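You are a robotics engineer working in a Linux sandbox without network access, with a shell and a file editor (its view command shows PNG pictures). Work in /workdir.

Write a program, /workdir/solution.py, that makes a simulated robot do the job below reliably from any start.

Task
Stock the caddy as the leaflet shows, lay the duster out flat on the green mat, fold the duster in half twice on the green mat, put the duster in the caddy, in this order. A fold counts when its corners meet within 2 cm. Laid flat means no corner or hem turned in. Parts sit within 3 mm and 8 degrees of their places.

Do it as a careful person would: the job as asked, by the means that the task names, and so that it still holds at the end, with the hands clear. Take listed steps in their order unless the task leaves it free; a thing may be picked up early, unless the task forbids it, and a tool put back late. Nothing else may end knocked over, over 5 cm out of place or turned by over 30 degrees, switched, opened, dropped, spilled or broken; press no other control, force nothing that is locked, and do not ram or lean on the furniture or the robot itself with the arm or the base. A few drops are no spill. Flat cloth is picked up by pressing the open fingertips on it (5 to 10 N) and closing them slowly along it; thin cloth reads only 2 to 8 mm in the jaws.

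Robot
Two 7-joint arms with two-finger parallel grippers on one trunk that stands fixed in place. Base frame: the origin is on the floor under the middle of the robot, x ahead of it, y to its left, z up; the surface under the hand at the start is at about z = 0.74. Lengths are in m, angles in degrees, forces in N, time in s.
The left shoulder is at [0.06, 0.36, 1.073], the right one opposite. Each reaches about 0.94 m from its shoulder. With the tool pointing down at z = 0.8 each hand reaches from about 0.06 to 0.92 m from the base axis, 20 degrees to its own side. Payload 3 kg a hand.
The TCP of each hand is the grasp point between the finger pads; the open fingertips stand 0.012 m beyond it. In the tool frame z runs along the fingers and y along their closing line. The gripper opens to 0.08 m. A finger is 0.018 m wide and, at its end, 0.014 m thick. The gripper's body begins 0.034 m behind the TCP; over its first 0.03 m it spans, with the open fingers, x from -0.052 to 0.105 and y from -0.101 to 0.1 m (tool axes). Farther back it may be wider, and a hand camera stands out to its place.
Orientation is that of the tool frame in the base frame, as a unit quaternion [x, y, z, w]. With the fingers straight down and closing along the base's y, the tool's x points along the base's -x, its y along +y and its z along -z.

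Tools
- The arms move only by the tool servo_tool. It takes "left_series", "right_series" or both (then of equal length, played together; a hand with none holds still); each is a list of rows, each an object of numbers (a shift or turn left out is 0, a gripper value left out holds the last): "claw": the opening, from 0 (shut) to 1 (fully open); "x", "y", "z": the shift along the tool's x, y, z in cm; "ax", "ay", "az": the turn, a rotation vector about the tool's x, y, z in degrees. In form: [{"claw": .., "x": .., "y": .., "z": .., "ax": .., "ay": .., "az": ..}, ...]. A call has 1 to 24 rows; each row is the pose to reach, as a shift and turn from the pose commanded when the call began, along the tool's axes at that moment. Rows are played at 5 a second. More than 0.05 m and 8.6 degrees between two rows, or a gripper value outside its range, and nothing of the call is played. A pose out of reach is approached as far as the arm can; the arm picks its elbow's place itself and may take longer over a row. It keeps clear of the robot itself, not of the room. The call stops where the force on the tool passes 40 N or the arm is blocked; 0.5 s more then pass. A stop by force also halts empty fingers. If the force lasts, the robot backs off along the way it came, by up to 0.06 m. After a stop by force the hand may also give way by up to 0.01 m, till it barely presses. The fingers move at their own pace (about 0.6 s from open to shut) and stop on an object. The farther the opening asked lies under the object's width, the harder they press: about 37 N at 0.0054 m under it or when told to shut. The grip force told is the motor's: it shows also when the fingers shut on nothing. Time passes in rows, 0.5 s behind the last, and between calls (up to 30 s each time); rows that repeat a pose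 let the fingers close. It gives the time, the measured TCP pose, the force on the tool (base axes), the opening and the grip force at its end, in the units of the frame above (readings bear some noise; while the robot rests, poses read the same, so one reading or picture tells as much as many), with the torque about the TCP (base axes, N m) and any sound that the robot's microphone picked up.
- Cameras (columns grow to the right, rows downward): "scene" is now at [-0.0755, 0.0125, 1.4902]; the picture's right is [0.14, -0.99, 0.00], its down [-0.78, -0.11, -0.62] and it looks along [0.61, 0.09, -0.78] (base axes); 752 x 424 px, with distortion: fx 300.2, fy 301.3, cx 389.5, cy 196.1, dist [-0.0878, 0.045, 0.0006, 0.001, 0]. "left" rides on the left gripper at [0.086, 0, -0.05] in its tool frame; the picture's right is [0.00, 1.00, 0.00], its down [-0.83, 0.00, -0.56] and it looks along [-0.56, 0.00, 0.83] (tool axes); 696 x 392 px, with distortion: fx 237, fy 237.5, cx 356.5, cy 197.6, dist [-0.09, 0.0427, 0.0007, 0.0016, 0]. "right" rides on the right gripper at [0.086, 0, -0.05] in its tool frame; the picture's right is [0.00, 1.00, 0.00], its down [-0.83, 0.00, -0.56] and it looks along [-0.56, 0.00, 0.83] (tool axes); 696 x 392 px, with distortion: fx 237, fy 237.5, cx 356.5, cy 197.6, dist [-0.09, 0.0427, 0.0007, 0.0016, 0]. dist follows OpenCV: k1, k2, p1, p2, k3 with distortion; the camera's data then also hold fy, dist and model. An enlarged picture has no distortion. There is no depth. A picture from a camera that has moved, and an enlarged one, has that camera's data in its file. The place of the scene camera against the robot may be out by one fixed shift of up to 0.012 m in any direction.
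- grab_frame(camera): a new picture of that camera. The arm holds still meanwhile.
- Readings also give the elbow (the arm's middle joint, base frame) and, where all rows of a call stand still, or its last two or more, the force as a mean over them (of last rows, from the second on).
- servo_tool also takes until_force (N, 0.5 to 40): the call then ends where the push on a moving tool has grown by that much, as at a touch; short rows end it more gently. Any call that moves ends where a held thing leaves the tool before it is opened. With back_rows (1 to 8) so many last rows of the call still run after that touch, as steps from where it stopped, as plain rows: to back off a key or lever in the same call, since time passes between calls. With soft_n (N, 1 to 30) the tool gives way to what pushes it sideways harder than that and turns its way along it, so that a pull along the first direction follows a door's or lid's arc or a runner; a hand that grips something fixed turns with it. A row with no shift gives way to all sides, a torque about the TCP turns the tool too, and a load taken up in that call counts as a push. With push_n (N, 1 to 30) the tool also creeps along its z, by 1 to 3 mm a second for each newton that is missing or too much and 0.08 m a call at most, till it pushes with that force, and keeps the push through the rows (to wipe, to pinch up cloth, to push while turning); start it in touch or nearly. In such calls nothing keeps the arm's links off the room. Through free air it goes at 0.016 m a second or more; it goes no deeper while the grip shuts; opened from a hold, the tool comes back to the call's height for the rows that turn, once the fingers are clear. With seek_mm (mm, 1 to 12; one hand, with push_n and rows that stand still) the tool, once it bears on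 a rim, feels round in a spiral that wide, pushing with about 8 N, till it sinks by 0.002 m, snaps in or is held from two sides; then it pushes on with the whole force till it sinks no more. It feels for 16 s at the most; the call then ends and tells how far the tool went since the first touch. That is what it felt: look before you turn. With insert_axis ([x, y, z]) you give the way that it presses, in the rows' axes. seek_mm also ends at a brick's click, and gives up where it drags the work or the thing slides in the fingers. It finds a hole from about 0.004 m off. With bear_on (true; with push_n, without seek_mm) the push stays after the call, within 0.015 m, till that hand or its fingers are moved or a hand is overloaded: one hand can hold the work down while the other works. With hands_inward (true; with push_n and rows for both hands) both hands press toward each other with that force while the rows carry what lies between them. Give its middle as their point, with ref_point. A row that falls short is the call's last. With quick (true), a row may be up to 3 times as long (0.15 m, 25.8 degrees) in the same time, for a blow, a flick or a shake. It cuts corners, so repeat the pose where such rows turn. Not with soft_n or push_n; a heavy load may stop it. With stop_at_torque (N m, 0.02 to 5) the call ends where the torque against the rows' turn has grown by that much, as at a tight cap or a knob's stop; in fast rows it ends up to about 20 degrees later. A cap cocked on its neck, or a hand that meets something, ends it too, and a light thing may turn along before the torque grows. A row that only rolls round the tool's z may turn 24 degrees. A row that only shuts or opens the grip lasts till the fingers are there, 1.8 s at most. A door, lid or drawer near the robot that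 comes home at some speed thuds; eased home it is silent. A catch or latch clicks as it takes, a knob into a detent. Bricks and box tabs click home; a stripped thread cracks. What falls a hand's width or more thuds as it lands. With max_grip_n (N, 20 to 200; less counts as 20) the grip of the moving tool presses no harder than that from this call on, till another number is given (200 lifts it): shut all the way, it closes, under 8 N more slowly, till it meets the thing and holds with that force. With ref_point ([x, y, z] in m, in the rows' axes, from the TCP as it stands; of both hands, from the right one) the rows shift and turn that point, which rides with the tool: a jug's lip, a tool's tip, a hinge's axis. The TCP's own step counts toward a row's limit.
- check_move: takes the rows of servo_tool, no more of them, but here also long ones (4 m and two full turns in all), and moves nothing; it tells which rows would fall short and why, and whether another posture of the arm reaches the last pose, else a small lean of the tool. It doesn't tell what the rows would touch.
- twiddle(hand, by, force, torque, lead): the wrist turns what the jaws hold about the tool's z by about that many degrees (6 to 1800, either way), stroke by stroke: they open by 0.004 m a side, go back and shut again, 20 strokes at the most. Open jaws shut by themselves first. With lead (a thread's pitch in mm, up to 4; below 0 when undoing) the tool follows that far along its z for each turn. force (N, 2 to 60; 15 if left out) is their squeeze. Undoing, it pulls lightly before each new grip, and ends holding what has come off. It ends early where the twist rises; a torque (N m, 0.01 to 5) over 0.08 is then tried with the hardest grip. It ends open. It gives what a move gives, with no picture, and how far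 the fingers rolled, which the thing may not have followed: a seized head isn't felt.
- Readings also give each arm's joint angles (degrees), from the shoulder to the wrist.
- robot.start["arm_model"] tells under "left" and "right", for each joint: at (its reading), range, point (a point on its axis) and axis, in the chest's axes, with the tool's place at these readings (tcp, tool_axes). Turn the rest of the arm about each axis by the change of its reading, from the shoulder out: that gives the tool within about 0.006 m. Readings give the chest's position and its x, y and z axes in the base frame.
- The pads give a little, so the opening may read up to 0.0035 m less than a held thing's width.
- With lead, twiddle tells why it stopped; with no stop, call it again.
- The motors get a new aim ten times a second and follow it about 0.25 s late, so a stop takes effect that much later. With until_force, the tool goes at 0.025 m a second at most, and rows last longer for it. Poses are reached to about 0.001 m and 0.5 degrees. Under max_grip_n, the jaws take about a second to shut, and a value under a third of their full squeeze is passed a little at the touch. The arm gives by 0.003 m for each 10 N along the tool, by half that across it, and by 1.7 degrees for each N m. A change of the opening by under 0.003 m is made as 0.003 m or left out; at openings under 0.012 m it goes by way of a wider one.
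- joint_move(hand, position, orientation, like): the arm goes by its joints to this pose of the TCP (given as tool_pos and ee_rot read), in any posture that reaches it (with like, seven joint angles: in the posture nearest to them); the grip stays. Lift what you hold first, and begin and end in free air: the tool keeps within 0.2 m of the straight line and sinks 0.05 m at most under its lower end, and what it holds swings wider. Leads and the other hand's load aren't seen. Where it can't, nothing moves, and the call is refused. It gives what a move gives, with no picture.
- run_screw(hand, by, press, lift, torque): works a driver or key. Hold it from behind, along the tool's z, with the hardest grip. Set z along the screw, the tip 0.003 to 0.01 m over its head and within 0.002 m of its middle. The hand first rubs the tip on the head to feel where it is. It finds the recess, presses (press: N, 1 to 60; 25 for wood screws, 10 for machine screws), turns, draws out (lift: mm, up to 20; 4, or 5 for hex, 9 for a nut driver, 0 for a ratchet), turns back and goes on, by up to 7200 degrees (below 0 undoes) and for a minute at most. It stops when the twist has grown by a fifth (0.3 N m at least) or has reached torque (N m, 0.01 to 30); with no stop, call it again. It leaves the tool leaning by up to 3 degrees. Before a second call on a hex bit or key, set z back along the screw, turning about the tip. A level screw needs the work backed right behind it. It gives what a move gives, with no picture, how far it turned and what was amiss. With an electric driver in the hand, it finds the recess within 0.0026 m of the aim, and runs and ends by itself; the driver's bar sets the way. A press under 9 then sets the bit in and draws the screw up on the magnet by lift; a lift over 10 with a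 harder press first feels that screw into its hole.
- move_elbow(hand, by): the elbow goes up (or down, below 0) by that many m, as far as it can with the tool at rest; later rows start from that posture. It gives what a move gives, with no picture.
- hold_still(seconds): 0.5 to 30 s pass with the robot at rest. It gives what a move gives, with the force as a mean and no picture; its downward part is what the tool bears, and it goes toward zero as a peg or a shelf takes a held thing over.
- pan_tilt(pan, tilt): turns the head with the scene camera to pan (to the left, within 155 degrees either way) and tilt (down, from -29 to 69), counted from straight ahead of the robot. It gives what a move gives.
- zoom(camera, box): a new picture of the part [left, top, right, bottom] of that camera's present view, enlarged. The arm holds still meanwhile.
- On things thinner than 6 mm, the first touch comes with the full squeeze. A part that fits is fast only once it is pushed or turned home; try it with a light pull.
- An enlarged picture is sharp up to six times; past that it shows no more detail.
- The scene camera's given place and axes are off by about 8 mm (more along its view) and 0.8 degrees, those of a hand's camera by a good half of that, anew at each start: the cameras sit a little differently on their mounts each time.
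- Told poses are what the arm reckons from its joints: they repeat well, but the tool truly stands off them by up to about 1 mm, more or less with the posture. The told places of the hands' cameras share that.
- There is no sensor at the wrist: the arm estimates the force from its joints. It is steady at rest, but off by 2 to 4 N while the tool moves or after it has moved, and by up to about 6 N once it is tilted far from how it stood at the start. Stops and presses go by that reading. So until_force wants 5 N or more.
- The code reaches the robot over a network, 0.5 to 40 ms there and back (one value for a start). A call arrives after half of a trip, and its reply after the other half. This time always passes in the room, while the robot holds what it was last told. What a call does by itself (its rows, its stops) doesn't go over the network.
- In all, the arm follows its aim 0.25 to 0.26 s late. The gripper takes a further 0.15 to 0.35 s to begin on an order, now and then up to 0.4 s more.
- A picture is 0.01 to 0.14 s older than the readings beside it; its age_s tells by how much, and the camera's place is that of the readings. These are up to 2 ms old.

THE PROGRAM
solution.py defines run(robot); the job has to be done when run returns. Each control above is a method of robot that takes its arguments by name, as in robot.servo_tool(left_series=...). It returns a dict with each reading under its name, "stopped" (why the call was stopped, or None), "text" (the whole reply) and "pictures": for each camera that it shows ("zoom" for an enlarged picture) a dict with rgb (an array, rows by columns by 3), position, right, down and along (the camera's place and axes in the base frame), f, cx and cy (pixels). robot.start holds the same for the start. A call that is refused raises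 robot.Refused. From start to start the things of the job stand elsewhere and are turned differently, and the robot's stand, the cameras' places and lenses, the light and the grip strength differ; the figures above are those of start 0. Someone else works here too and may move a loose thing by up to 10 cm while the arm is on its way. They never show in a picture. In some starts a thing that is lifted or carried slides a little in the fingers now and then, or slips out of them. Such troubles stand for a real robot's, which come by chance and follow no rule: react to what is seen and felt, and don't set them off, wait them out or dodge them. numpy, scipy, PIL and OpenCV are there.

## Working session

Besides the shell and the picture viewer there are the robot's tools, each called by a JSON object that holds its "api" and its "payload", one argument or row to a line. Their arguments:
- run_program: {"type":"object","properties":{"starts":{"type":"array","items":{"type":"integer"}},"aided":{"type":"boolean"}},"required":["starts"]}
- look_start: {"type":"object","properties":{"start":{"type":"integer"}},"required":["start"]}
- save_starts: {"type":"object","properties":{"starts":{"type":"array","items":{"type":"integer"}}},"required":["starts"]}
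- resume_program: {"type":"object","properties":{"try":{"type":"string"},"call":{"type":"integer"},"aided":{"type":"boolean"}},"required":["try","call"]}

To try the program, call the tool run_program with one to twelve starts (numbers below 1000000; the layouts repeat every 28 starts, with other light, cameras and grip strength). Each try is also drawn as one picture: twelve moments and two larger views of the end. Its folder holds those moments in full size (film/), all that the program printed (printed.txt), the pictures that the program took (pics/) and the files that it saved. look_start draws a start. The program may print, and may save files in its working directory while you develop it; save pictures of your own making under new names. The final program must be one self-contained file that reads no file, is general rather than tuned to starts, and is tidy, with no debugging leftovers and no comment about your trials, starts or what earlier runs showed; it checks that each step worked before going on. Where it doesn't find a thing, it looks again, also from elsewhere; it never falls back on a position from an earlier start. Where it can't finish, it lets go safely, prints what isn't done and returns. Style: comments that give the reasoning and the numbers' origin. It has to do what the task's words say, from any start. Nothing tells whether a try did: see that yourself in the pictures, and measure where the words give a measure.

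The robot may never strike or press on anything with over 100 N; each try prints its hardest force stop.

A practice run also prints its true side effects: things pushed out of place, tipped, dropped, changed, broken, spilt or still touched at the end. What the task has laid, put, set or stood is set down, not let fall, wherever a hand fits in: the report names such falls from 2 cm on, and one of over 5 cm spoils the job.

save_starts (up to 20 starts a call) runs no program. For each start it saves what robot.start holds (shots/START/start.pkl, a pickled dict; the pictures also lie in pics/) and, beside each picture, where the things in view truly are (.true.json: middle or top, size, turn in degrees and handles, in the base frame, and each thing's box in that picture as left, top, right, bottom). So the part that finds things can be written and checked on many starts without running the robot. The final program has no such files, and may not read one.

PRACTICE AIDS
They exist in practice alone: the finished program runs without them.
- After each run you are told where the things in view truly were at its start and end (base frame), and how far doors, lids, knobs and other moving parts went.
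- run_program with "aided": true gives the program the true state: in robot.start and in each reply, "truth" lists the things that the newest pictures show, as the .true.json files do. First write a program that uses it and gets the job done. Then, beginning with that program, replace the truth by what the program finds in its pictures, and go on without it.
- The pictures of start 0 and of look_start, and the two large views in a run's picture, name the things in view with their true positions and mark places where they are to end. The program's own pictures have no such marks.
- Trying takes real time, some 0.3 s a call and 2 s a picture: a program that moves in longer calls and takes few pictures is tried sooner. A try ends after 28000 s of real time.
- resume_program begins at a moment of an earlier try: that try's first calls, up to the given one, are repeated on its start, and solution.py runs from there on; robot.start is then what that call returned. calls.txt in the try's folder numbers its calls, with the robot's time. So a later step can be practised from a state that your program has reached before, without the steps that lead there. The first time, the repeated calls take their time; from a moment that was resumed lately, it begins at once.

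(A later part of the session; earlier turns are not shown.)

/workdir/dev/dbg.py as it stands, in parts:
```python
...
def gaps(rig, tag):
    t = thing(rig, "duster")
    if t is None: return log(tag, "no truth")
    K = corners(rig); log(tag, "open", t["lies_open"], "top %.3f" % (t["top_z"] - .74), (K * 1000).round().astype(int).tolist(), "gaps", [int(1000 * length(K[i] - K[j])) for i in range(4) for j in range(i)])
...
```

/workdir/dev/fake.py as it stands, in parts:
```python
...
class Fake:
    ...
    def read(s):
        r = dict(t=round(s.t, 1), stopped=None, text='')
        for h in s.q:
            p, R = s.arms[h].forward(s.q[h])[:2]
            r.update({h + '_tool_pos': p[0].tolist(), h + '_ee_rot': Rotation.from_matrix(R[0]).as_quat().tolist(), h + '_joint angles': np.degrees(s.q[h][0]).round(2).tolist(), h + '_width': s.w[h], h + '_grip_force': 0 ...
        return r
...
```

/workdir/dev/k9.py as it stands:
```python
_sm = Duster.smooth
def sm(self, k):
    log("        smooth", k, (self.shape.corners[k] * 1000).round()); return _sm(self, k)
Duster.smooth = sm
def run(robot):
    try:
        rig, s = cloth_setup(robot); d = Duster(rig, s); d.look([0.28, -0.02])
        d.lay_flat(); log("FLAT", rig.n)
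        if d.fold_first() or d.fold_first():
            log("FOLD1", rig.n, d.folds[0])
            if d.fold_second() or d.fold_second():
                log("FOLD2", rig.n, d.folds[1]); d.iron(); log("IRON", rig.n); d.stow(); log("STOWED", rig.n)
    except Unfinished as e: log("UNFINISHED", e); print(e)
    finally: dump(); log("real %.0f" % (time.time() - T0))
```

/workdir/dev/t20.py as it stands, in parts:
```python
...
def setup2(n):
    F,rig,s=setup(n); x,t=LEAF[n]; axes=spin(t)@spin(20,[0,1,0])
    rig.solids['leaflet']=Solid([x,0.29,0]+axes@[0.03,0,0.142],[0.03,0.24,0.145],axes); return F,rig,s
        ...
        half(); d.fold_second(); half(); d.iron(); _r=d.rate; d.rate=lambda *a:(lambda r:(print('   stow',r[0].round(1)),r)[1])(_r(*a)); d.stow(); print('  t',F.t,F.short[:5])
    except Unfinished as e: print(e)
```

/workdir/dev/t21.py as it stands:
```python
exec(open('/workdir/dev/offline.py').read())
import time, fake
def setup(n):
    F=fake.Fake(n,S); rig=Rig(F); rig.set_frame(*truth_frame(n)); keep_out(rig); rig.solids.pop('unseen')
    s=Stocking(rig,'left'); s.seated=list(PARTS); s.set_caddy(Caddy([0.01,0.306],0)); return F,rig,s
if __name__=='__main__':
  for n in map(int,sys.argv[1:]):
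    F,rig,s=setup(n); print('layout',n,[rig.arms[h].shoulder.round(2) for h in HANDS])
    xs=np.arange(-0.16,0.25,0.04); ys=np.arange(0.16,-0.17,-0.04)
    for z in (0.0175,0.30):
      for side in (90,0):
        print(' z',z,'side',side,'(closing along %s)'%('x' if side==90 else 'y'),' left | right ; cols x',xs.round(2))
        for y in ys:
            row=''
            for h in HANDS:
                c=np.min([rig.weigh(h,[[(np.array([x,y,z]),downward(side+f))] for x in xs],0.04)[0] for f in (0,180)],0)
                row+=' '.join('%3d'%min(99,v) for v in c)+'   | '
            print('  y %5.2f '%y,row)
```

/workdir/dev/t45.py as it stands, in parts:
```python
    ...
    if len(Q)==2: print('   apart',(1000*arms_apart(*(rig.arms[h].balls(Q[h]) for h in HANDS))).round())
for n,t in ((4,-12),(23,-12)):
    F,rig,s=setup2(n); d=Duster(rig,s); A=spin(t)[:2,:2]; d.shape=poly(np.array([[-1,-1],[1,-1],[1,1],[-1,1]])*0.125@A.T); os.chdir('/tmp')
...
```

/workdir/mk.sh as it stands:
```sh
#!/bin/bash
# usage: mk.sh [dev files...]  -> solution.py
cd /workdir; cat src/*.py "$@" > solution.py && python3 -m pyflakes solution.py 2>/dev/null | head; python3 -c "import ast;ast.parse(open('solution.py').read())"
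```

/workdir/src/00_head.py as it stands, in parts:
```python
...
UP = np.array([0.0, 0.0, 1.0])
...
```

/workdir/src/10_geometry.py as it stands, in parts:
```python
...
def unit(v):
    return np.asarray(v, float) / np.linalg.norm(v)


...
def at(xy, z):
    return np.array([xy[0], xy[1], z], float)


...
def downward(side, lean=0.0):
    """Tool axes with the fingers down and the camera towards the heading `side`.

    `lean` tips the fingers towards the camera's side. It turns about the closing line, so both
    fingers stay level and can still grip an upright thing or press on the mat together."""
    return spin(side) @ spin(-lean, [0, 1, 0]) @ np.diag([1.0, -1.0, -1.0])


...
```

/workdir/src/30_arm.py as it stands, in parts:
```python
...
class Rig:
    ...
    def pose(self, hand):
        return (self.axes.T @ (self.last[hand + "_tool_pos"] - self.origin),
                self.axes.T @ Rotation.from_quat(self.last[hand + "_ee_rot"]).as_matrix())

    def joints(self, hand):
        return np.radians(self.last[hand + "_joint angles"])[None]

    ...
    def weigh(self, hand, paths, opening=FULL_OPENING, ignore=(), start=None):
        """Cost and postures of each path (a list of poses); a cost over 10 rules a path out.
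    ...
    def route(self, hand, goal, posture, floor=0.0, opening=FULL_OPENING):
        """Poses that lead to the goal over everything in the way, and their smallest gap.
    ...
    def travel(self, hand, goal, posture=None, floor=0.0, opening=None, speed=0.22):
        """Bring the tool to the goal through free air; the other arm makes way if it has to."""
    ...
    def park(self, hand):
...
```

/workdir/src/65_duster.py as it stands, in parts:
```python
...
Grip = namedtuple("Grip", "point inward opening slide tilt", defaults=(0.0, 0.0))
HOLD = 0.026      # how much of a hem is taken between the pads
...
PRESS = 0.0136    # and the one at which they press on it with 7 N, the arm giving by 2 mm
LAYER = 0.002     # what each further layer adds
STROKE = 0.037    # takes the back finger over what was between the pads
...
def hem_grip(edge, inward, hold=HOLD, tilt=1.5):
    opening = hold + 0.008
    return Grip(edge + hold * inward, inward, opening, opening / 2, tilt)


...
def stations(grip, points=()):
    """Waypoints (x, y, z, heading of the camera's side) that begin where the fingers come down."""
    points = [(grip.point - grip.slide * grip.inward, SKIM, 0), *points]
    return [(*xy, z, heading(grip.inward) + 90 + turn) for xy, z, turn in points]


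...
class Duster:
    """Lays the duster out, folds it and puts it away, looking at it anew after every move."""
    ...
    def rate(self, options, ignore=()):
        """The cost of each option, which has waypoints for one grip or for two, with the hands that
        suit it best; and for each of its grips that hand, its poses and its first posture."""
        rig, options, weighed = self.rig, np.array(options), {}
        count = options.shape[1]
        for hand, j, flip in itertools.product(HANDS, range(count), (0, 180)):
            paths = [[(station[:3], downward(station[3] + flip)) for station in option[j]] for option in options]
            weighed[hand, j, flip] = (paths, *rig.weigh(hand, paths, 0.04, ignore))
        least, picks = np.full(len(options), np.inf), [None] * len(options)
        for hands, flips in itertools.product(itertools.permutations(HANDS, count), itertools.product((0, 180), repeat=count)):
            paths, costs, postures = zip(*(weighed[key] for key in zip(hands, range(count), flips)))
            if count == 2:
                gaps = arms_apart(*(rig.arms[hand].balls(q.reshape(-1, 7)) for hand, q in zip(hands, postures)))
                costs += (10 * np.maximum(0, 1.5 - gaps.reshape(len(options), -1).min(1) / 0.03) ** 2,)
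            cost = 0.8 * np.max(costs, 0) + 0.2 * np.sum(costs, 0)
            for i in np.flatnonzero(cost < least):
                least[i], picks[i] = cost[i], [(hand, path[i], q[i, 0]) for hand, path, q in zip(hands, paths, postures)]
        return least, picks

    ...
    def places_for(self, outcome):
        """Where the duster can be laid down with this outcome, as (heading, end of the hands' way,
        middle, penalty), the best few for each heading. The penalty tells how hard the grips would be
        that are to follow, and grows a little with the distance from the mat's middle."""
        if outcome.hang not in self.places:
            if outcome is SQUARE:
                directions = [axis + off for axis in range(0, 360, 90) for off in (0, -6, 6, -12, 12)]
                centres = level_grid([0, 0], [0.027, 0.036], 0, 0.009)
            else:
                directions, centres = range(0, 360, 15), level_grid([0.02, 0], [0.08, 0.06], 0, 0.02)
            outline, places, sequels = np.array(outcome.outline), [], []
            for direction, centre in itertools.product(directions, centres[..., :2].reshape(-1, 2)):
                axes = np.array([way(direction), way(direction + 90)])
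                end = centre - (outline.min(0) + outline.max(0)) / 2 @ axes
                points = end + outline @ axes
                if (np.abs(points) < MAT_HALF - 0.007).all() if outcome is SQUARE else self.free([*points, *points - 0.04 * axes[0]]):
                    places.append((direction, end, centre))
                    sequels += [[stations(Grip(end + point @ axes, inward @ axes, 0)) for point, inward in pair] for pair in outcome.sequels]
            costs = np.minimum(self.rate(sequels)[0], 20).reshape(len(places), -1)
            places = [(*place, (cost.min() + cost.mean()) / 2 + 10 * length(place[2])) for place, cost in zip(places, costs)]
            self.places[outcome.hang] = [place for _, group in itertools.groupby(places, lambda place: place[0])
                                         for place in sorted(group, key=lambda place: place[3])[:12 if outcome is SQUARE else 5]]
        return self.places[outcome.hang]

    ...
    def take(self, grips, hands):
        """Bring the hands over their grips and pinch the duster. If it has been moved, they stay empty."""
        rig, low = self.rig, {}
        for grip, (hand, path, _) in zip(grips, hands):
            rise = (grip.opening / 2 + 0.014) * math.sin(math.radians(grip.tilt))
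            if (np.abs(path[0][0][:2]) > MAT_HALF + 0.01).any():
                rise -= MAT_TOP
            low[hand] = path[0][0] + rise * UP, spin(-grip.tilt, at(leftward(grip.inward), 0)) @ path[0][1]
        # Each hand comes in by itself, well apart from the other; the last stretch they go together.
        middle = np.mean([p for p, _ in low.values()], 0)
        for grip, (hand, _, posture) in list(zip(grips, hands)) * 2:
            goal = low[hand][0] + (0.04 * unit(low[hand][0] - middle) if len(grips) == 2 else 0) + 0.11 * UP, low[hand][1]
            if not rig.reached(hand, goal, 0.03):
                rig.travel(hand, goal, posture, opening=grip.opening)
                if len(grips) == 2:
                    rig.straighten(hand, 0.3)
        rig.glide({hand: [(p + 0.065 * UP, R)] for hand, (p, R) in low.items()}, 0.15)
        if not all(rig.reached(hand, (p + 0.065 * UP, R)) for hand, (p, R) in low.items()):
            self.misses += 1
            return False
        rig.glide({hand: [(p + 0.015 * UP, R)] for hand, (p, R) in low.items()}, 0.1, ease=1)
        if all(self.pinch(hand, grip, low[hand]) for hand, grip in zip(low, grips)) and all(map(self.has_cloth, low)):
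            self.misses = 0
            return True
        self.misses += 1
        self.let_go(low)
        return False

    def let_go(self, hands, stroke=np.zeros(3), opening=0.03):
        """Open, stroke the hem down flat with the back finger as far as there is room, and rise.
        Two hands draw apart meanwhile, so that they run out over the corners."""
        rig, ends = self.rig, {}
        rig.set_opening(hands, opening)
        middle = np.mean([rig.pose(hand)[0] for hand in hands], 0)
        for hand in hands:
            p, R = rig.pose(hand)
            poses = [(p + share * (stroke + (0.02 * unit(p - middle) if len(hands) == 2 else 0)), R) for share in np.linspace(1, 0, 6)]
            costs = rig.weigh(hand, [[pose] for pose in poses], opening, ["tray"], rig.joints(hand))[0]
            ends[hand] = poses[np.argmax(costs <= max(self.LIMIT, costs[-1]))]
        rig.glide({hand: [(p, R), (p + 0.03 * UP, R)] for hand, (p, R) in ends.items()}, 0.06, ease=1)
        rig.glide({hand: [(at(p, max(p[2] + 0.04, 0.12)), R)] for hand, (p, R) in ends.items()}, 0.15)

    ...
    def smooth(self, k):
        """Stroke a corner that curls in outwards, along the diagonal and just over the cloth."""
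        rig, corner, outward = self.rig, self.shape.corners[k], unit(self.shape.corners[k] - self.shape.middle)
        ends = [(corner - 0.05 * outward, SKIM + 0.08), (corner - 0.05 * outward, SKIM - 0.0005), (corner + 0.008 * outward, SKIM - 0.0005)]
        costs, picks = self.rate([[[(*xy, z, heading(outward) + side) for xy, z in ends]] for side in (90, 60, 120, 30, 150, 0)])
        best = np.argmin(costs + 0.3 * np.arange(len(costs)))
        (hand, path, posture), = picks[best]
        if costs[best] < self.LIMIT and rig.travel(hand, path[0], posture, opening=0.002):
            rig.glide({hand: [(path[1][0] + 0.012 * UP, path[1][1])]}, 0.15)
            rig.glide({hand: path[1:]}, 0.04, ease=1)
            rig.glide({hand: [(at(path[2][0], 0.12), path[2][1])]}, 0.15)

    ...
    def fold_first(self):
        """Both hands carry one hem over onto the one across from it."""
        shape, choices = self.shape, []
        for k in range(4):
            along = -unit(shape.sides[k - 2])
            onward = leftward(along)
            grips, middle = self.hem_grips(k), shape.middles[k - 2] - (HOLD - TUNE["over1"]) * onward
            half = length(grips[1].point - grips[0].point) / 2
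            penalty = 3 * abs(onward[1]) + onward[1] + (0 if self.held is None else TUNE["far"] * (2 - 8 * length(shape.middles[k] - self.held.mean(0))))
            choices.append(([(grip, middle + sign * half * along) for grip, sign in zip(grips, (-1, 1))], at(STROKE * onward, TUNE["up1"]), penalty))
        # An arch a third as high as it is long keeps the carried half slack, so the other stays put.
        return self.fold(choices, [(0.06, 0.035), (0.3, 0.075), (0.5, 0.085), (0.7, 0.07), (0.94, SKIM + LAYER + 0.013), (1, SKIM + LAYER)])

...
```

```bash
cd /workdir && python3 - <<'E'
s=open('src/65_duster.py').read()
def rep(a,b,n=1):
    global s
    assert s.count(a)>=1,a
    s=s.replace(a,b)
rep('''                costs += (10 * np.maximum(0, 1.5 - gaps.reshape(len(options), -1).min(1) / 0.03) ** 2,)
''','''                costs += (np.interp(gaps.reshape(len(options), -1).min(1), [-0.1, 0.008, 0.02, 0.045], [100, 5.5, 4.5, 0]),)
''')
rep("stations(Grip(end + point @ axes, inward @ axes, 0))","stations(hem_grip(end + (point - HOLD * np.array(inward)) @ axes, inward @ axes))")
rep("penalty = 3 * abs(onward[1]) + onward[1] +","penalty = 3 * abs(onward[1]) + 20 * (onward[1] > 0.7) +")
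open('src/65_duster.py','w').write(s)
E
./mk.sh dev/dbg.py dev/k0.py dev/k9.py; python3 dev/t20.py 4 23 14 7 2>&1 | cut -c1-200; tail -5 /tmp/log.txt | cut -c1-250
```

```text
4
   plan 0.33 cost 0.0 (150, [0.0, 0.0], 0.0) [('right', [208.0, -22.0], -108, [-130.0, 75.0])] 2.1s
   plan 0.19 cost 0.0 (285, [0.0, -0.02], 1.6) [('left', [-142.0, 83.0], 63, [-126.0, -144.0]), ('right', [145.0, -84.0], -120, [171.0, -65.0])] 4.3s
   plan 0.224 cost 5.5 (258, [0.0, -0.009], 0.3) [('left', [-21.0, 57.0], -164, [-127.0, -83.0]), ('right', [184.0, -58.0], -96, [86.0, -128.0])] 4.5s
   plan 0.224 cost 5.4 (258, [0.0, -0.009], 0.3) [('right', [123.0, 83.0], 168, [82.0, -128.0]), ('left', [-75.0, 125.0], 168, [-123.0, -84.0])] 3.6s
  sq True
   fold cost 5.6 [('right', [123.0, 83.0], 168, [78.0, -127.0]), ('left', [-75.0, 125.0], 168, [-119.0, -85.0])]
   fold cost 3.5 [('right', [-123.0, -47.0], -102, [80.0, -94.0])]
Traceback (most recent call last):
  File "/workdir/dev/t20.py", line 30, in <module>
    half(); d.fold_second(); half(); d.iron(); _r=d.rate; d.rate=lambda *a:(lambda r:(print('   stow',r[0].round(1)),r)[1])(_r(*a)); d.stow(); print('  t',F.t,F.short[:5])
                                                                                                                                     ~~~~~~^^
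  File "/workdir/solution.py", line 1929, in stow
    k = shape.facing(-self.folds[int(self.folds[1][1] < self.folds[0][1] + 0.3)])
                                     ~~~~~~~~~~^^^
IndexError: list index out of range
        pinch left True w 0.0 z 14.4 F [0. 0. 0.] open 34
 195.1 call 85 take True [('right', [120.0, 67.0], 'slide', 0.0), ('left', [-78.0, 109.0], 'slide', 0.0)]
        let go span 0.202 [('right', 0.0, [78.0, -127.0, 20.0]), ('left', 0.0, [-119.0, -85.0, 21.0])]
        plan fold cost 3.5 [('right', [-123.0, -47.0], [80.0, -94.0])]
 224.8 call 98 take False [('right', [-102.0, -51.0], 'slide', 42.0)]
```

```bash
cd /workdir && cat dev/fake.py | head -70; sed -i 's/^    except Unfinished as e: print(e)/    except (Unfinished,IndexError) as e: print(repr(e),F.short[-6:],rig.pose("right")[0],rig.pose("left")[0])/' dev/t20.py;  python3 dev/t20.py 4 23 14 7 2>&1 | cut -c1-200
```

```text
"""A kinematic stand-in for the robot: checks rows and planning without the simulator."""
import pickle, numpy as np, json, glob
from scipy.spatial.transform import Rotation
class Fake:
    class Refused(Exception): pass
    def __init__(s, n, S):
        s.start = pickle.load(open('/workdir/shots/%d/start.pkl' % n, 'rb')); s.S = S
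        s.arms = {h: S.Arm(s.start['arm_model'][h], np.array(s.start['chest position']), np.eye(3)) for h in S.HANDS}
        s.q = {h: np.radians(s.start[h + '_joint angles'])[None] for h in S.HANDS}; s.w = {h: 0.08 for h in S.HANDS}; s.t = 0; s.trace = []; s.short = []
        s.T = {}
        for f in glob.glob('/workdir/shots/%d/pics/*.true.json' % n):
            for t in json.load(open(f))['things']: s.T[t['name']] = t
    def read(s):
        r = dict(t=round(s.t, 1), stopped=None, text='')
        for h in s.q:
            p, R = s.arms[h].forward(s.q[h])[:2]
            r.update({h + '_tool_pos': p[0].tolist(), h + '_ee_rot': Rotation.from_matrix(R[0]).as_quat().tolist(), h + '_joint angles': np.degrees(s.q[h][0]).round(2).tolist(), h + '_width': s.w[h], h + '_grip_force': 0, h + '_ft_force': [0, 0, 0]})
        return r
    def servo_tool(s, left_series=None, right_series=None, **k):
        ser = {h: x for h, x in (('left', left_series), ('right', right_series)) if x}
        base = {h: [a[0] for a in s.arms[h].forward(s.q[h])[:2]] for h in ser}; prev = dict(base)
        n = len(next(iter(ser.values()))); assert 1 <= n <= 24 and all(len(x) == n for x in ser.values())
        for i in range(n):
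            for h, rows in ser.items():
                g = rows[i].get; p0, R0 = base[h]
                p = p0 + R0 @ np.array([g('x', 0), g('y', 0), g('z', 0)]) / 100; R = R0 @ Rotation.from_rotvec([g('ax', 0), g('ay', 0), g('az', 0)], degrees=True).as_matrix()
                assert np.linalg.norm(p - prev[h][0]) < 0.05 + 1e-9 or s.short, 'shift'
                assert s.S.angle_between(R, prev[h][1]) < 8.6 or s.short, 'turn'
                prev[h] = p, R
                s.q[h], m = s.arms[h].solve(p[None], R[None], s.q[h], 5)
                if m[0] > 0.003: s.short.append((round(s.t, 1), h, round(float(m[0]), 3)))
                if 'claw' in rows[i]: s.w[h] = rows[i]['claw'] * 0.08
            s.t += 0.2; s.trace.append((s.t, dict(s.q), dict(s.w)))
        s.t += 0.5
        return s.read()
    def hold_still(s, seconds): s.t += seconds; return s.read()
    def joint_move(s, hand, position, orientation, like): s.q[hand] = np.radians(like)[None]; return s.read()
4
   plan 0.33 cost 0.0 (150, [0.0, 0.0], 0.0) [('right', [208.0, -22.0], -108, [-130.0, 75.0])] 2.0s
   plan 0.19 cost 0.0 (285, [0.0, -0.02], 1.6) [('left', [-142.0, 83.0], 63, [-126.0, -144.0]), ('right', [145.0, -84.0], -120, [171.0, -65.0])] 4.2s
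   plan 0.224 cost 5.5 (258, [0.0, -0.009], 0.3) [('left', [-21.0, 57.0], -164, [-127.0, -83.0]), ('right', [184.0, -58.0], -96, [86.0, -128.0])] 4.7s
   plan 0.224 cost 5.4 (258, [0.0, -0.009], 0.3) [('right', [123.0, 83.0], 168, [82.0, -128.0]), ('left', [-75.0, 125.0], 168, [-123.0, -84.0])] 3.7s
  sq True
   fold cost 5.6 [('right', [123.0, 83.0], 168, [78.0, -127.0]), ('left', [-75.0, 125.0], 168, [-119.0, -85.0])]
   fold cost 3.5 [('right', [-123.0, -47.0], -102, [80.0, -94.0])]
IndexError('list index out of range') [(222.6, 'right', 0.036), (223.3, 'right', 0.005), (223.5, 'right', 0.014), (223.7, 'right', 0.02), (223.9, 'right', 0.024), (224.1, 'right', 0.025)] [-0.0231 -0.
23
   plan 0.33 cost 0.0 (330, [0.04, 0.0], 0.4) [('left', [208.0, -22.0], -108, [170.0, -75.0])] 2.1s
   plan 0.19 cost 6.1 (135, [0.06, -0.04], 1.2) [('right', [182.0, -83.0], -117, [-111.0, -87.0]), ('left', [-105.0, 84.0], -120, [107.0, 131.0])] 4.2s
   plan 0.224 cost 3.0 (180, [0.018, 0.018], 0.3) [('right', [114.0, -94.0], 46, [-81.0, -91.0]), ('left', [-114.0, -84.0], -111, [-81.0, 127.0])] 4.5s
   plan 0.224 cost 2.0 (180, [0.027, 0.018], 0.3) [('right', [134.0, -83.0], -90, [-72.0, -87.0]), ('left', [134.0, 119.0], -90, [-72.0, 123.0])] 3.9s
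  sq True
   fold cost 2.0 [('right', [143.0, -83.0], -90, [-72.0, -83.0]), ('left', [143.0, 119.0], -90, [-72.0, 119.0])]
   fold cost 0.1 [('right', [-36.0, 130.0], 180, [-40.0, -78.0])]
   stow [2.3]
  t 303.4999999999933 [(45.9, 'left', 0.013), (46.1, 'left', 0.067), (46.3, 'left', 0.116), (46.5, 'left', 0.154), (46.7, 'left', 0.164)]
14
   plan 0.33 cost 0.0 (150, [0.02, 0.0], 0.3) [('left', [208.0, -22.0], -108, [-110.0, 75.0])] 2.0s
   plan 0.19 cost 0.7 (60, [0.0, -0.02], 1.2) [('left', [-122.0, 83.0], 63, [-89.0, 133.0]), ('right', [165.0, -84.0], -120, [177.0, -21.0])] 3.7s
   plan 0.224 cost 5.5 (180, [0.0, 0.018], 0.2) [('right', [-40.0, -89.0], 151, [-99.0, -91.0]), ('left', [187.0, -31.0], 85, [-99.0, 127.0])] 4.7s
   plan 0.224 cost 1.8 (180, [0.0, 0.018], 0.2) [('right', [116.0, -83.0], -90, [-99.0, -87.0]), ('left', [116.0, 119.0], -90, [-99.0, 123.0])] 4.0s
  sq True
   fold cost 1.8 [('right', [116.0, -83.0], -90, [-99.0, -83.0]), ('left', [116.0, 119.0], -90, [-99.0, 119.0])]
   fold cost 0.1 [('right', [-63.0, 130.0], 180, [-67.0, -78.0])]
   stow [2.3]
  t 320.5999999999924 [(42.2, 'left', 0.018), (42.4, 'left', 0.046), (43.3, 'left', 0.008), (43.5, 'left', 0.033), (43.7, 'left', 0.046)]
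7
   plan 0.33 cost 0.0 (150, [0.0, 0.0], 0.0) [('right', [208.0, -22.0], -108, [-130.0, 75.0])] 1.9s
   plan 0.19 cost 0.0 (60, [0.0, -0.02], 0.2) [('left', [-142.0, 83.0], 63, [-89.0, 133.0]), ('right', [145.0, -84.0], -120, [177.0, -21.0])] 3.9s
   plan 0.224 cost 2.0 (12, [0.0, 0.0], 0.0) [('right', [-40.0, -89.0], 151, [119.0, -86.0]), ('left', [187.0, -31.0], 85, [74.0, 127.0])] 4.8s
   plan 0.224 cost 0.1 (12, [0.0, 0.0], 0.0) [('left', [-134.0, 75.0], 102, [75.0, 123.0]), ('right', [-93.0, -123.0], -78, [119.0, -82.0])] 3.6s
  sq True
   fold cost 0.1 [('left', [-134.0, 75.0], 102, [76.0, 119.0]), ('right', [-93.0, -123.0], -78, [118.0, -78.0])]
   fold cost 0.1 [('left', [38.0, 122.0], 12, [85.0, -80.0])]
   stow [2.3]
  t 270.9999999999947 []
```

```bash
cd /workdir && python3 - <<'E' 2>&1 | cut -c1-220
import sys; sys.argv=['x']
src=open('/workdir/dev/t45.py').read(); exec(src[:src.index("for n,t in")])
F,rig,s=setup2(4); d=Duster(rig,s); os.chdir('/tmp')
rig.park('left'); rig.travel('right',(np.array([0.086,-0.165,0.12]),downward(168))); print(rig.pose('right')[0],np.degrees(rig.joints('right')).round())
goal=(np.array([-0.123,-0.047,0.13]),downward(-102))
for z in (0.0185,0.08,0.13,0.2):
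    c,q=rig.weigh('right',[[(at(goal[0],z),goal[1])]],0.04); print(z,c,np.degrees(q[0,0]).round())
c,q=rig.weigh('right',[[(at(goal[0],0.0185),goal[1])]],0.04)
path,gap=rig.route('right',goal,q[0,0]); print(gap,[(p*1000).round().tolist() for p,R in path])
print(rig.travel('right',goal,q[0,0]),F.short,rig.pose('right')[0])
E
```

```text
[ 0.086 -0.165  0.12 ] [[-28.  -0.  -0. 158.   0.  23.  29.]]
0.0185 [3.5014] [  9.  15.   0. 172.  -0.  -7. -24.]
0.08 [64.3419] [  9.  -4.  -0. 174.   0.   9. -24.]
0.13 [98.0048] [  9. -20.  -0. 174.   0.  23. -24.]
0.2 [11.7076] [  9. -36.  -0. 174.   0.  42. -24.]
0.06692053221715359 [[86.0, -165.0, 190.0], [71.0, -148.0, 190.0], [56.0, -131.0, 190.0], [40.0, -117.0, 190.0], [23.0, -103.0, 190.0], [6.0, -91.0, 190.0], [-12.0, -80.0, 190.0], [-30.0, -70.0, 190.0], [-47.0, -62.0, 19
False [(11.9, 'right', 0.004), (12.1, 'right', 0.026), (12.3, 'right', 0.032), (13.2, 'right', 0.019), (13.4, 'right', 0.032), (14.3, 'right', 0.019), (14.5, 'right', 0.032)] [-0.1089 -0.0275  0.1459]
```

```bash
cd /workdir && python3 - <<'E'
s=open('src/65_duster.py').read()
def rep(a,b,n=1):
    global s
    assert s.count(a)>=1,a
    s=s.replace(a,b)
rep('''for station in option[j]] for option in options]
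            weighed''','''for station in option[j]] for option in options]
            paths = [[(at(path[0][0], HOVER), path[0][1])] + path for path in paths]
            weighed''')
rep("[(hand, path[i], q[i, 0]) for hand","[(hand, path[i][1:], q[i, 0]) for hand")
rep("LAYER = 0.002 ","HOVER = 0.12      # from where a hand comes straight down\nLAYER = 0.002 ")
rep("goal = low[hand][0] + (0.04 * unit(low[hand][0] - middle) if len(grips) == 2 else 0) + 0.11 * UP, low[hand][1]","goal = at(low[hand][0] + (0.04 * unit(low[hand][0] - middle) if len(grips) == 2 else 0), HOVER), low[hand][1]")
rep("max(p[2] + 0.04, 0.12)","max(p[2] + 0.04, HOVER)")
rep("(at(path[2][0], 0.12), path[2][1])","(at(path[2][0], HOVER), path[2][1])")
open('src/65_duster.py','w').write(s)
E
./mk.sh dev/dbg.py dev/k0.py dev/k9.py; python3 dev/t20.py 4 23 2 2>&1 | cut -c1-200; cat layouts.txt | head -30 | cut -c1-150
```

```text
4
   plan 0.33 cost 0.0 (150, [0.0, 0.0], 0.0) [('right', [208.0, -22.0], -108, [-130.0, 75.0])] 2.8s
   plan 0.19 cost 0.0 (285, [0.0, 0.0], 5.0) [('left', [-142.0, 83.0], 63, [-126.0, -124.0]), ('right', [145.0, -84.0], -120, [171.0, -45.0])] 4.7s
   plan 0.224 cost 5.2 (258, [0.0, -0.009], 0.3) [('left', [-21.0, 77.0], -164, [-127.0, -83.0]), ('right', [184.0, -38.0], -96, [86.0, -128.0])] 5.5s
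   plan 0.224 cost 5.4 (258, [0.0, -0.009], 0.3) [('right', [123.0, 83.0], 168, [82.0, -128.0]), ('left', [-75.0, 125.0], 168, [-123.0, -84.0])] 4.4s
  sq True
   fold cost 5.6 [('right', [123.0, 83.0], 168, [78.0, -127.0]), ('left', [-75.0, 125.0], 168, [-119.0, -85.0])]
   fold cost 3.4 [('right', [97.0, -94.0], -102, [-108.0, -54.0])]
   stow [2.3]
  t 268.8999999999948 [(221.6, 'right', 0.007), (221.8, 'right', 0.015), (222.0, 'right', 0.023), (222.7, 'right', 0.008), (222.9, 'right', 0.023)]
23
   plan 0.33 cost 0.0 (225, [0.0, 0.0], 0.1) [('left', [208.0, -22.0], -108, [-106.0, -106.0])] 2.4s
   plan 0.19 cost 5.8 (135, [0.06, -0.04], 1.4) [('right', [-117.0, -116.0], -42, [-111.0, -87.0]), ('left', [118.0, 118.0], 135, [107.0, 131.0])] 4.9s
   plan 0.224 cost 4.3 (180, [0.009, 0.018], 0.2) [('right', [116.0, -96.0], -134, [-90.0, -91.0]), ('left', [126.0, 129.0], -65, [-90.0, 127.0])] 5.7s
   plan 0.224 cost 2.0 (180, [0.027, 0.018], 0.3) [('right', [125.0, -83.0], -90, [-72.0, -87.0]), ('left', [125.0, 119.0], -90, [-72.0, 123.0])] 4.3s
  sq True
   fold cost 2.0 [('right', [143.0, -83.0], -90, [-72.0, -83.0]), ('left', [143.0, 119.0], -90, [-72.0, 119.0])]
   fold cost 0.1 [('right', [-36.0, 130.0], 180, [-40.0, -78.0])]
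   stow [2.3]
  t 281.6999999999942 [(118.7, 'left', 0.008), (118.9, 'left', 0.018), (119.1, 'left', 0.027), (119.8, 'left', 0.01), (120.0, 'left', 0.028)]
2
   plan 0.33 cost 0.0 (45, [0.0, 0.0], 0.1) [('right', [208.0, -22.0], -108, [106.0, 106.0])] 2.4s
   plan 0.19 cost 1.1 (45, [0.02, -0.04], 1.8) [('left', [117.0, 116.0], 138, [-27.0, 131.0]), ('right', [-118.0, -118.0], 135, [191.0, -87.0])] 4.0s
   plan 0.224 cost 9.7 (78, [0.0, 0.009], 2.8) [('left', [-36.0, -96.0], 136, [-86.0, 128.0]), ('right', [198.0, -99.0], -110, [127.0, 83.0])] 5.2s
   plan 0.224 cost 2.5 (180, [0.0, 0.027], 0.8) [('right', [-36.0, -96.0], -44, [-99.0, -82.0]), ('left', [-39.0, 138.0], 24, [-99.0, 136.0])] 4.0s
   plan 0.224 cost 2.8 (174, [-0.009, 0.018], 1.6) [('right', [116.0, -74.0], -90, [-118.0, -76.0]), ('left', [116.0, 128.0], -90, [-96.0, 133.0])] 4.2s
  sq True
   fold cost 2.8 [('right', [96.0, -95.0], -96, [-118.0, -72.0]), ('left', [117.0, 106.0], -96, [-97.0, 129.0])]
   fold cost 0.2 [('right', [-60.0, 136.0], -6, [-85.0, -71.0])]
   stow [2.3]
  t 307.19999999999294 [(121.1, 'left', 0.007), (121.3, 'left', 0.017), (121.5, 'left', 0.026), (122.2, 'left', 0.009), (122.4, 'left', 0.027)]
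0 L [0.1335, 0.7729, 0.9862] R [0.5745, -0.0313, 0.9893] [8.0, 51.7] 300.2 237.0 237.0 (424, 752, 3) (392, 696, 3)
     brass slide {'centre': [0.368, 0.49, 0.77], 'size': [0.024, 0.024, 0.06], 'yaw': 4.0}
     caddy {'top': [0.422, 0.323, 0.746], 'size': [0.194, 0.19], 'yaw': 90.0}
     duster {'centre': [0.69, -0.06, 0.756], 'top_z': 0.801, 'own_corners': [[0.599, -0.012, 0.75], [0.599, -0.071, 0.744], [0.789, -0.057, 0.741], [0
     fret oil bottle {'centre': [0.646, 0.491, 0.777], 'size': [0.026, 0.026, 0.074], 'yaw': -171.0}
     graphite tube {'centre': [0.495, 0.454, 0.767], 'size': [0.015, 0.015, 0.054], 'yaw': -4.0}
     green mat {'top': [0.437, 0.017, 0.742], 'size': [0.34, 0.32], 'yaw': 90.0}
     guitar polish bottle {'centre': [0.616, 0.416, 0.785], 'size': [0.032, 0.032, 0.09], 'yaw': 46.0}
     soundhole humidifier {'centre': [0.541, 0.492, 0.777], 'size': [0.021, 0.021, 0.074], 'yaw': 73.0}
     string wax stick {'centre': [0.29, 0.421, 0.774], 'size': [0.018, 0.018, 0.068], 'yaw': -73.0}
1 L [0.3809, 0.4359, 1.005] R [0.5629, 0.0179, 1.038] [18.8, 54.3] 330.7 237.0 237.0 (424, 752, 3) (392, 696, 3)
     brass slide {'centre': [0.287, 0.4, 0.77], 'size': [0.024, 0.024, 0.06], 'yaw': -102.0}
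     caddy {'centre': [0.447, 0.323, 0.755], 'size': [0.21, 0.256, 0.03], 'yaw': -90.0}
     duster {'centre': [0.75, -0.026, 0.756], 'top_z': 0.801, 'own_corners': [[0.706, 0.028, 0.741], [0.672, -0.032, 0.746], [0.851, -0.085, 0.741], [
     fret oil bottle {'centre': [0.529, 0.477, 0.777], 'size': [0.026, 0.026, 0.074], 'yaw': -50.0}
     graphite tube {'centre': [0.34, 0.468, 0.767], 'size': [0.015, 0.015, 0.054], 'yaw': 81.0}
     green mat {'top': [0.437, 0.017, 0.742], 'size': [0.34, 0.32], 'yaw': 90.0}
     guitar polish bottle {'centre': [0.617, 0.39, 0.785], 'size': [0.032, 0.032, 0.09], 'yaw': 44.0}
     pole piece {'centre': [0.547, 0.71, 0.76], 'size': [0.01, 0.01, 0.024], 'yaw': -90.0}
     soundhole humidifier {'centre': [0.582, 0.494, 0.777], 'size': [0.021, 0.021, 0.074], 'yaw': -107.0}
     string wax stick {'centre': [0.43, 0.481, 0.774], 'size': [0.018, 0.018, 0.068], 'yaw': 30.0}
2 L [0.4178, 0.5265, 1.0139] R [0.4792, 0.077, 1.0467] [37.2, 57.8] 397.8 237.0 237.0 (424, 752, 3) (392, 696, 3)
     brass slide {'centre': [0.341, 0.575, 0.77], 'size': [0.024, 0.024, 0.06], 'yaw': 46.0}
     caddy {'centre': [0.447, 0.423, 0.755], 'size': [0.21, 0.256, 0.03], 'yaw': -90.0}
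     duster {'centre': [0.748, 0.074, 0.76], 'top_z': 0.802, 'own_corners': [[0.673, 0.127, 0.741], [0.677, 0.07, 0.744], [0.845, 0.007, 0.741], [0.81
     fret oil bottle {'centre': [0.555, 0.57, 0.777], 'size': [0.026, 0.026, 0.074], 'yaw': -100.0}
     graphite tube {'centre': [0.292, 0.54, 0.767], 'size': [0.015, 0.015, 0.054], 'yaw': -44.0}
     green mat {'top': [0.437, 0.117, 0.742], 'size': [0.34, 0.32], 'yaw': 90.0}
     guitar polish bottle {'centre': [0.491, 0.599, 0.785], 'size': [0.032, 0.032, 0.09], 'yaw': -91.0}
     pole piece {'centre': [0.547, 0.777, 0.76], 'size': [0.01, 0.01, 0.024], 'yaw': -90.0}
```

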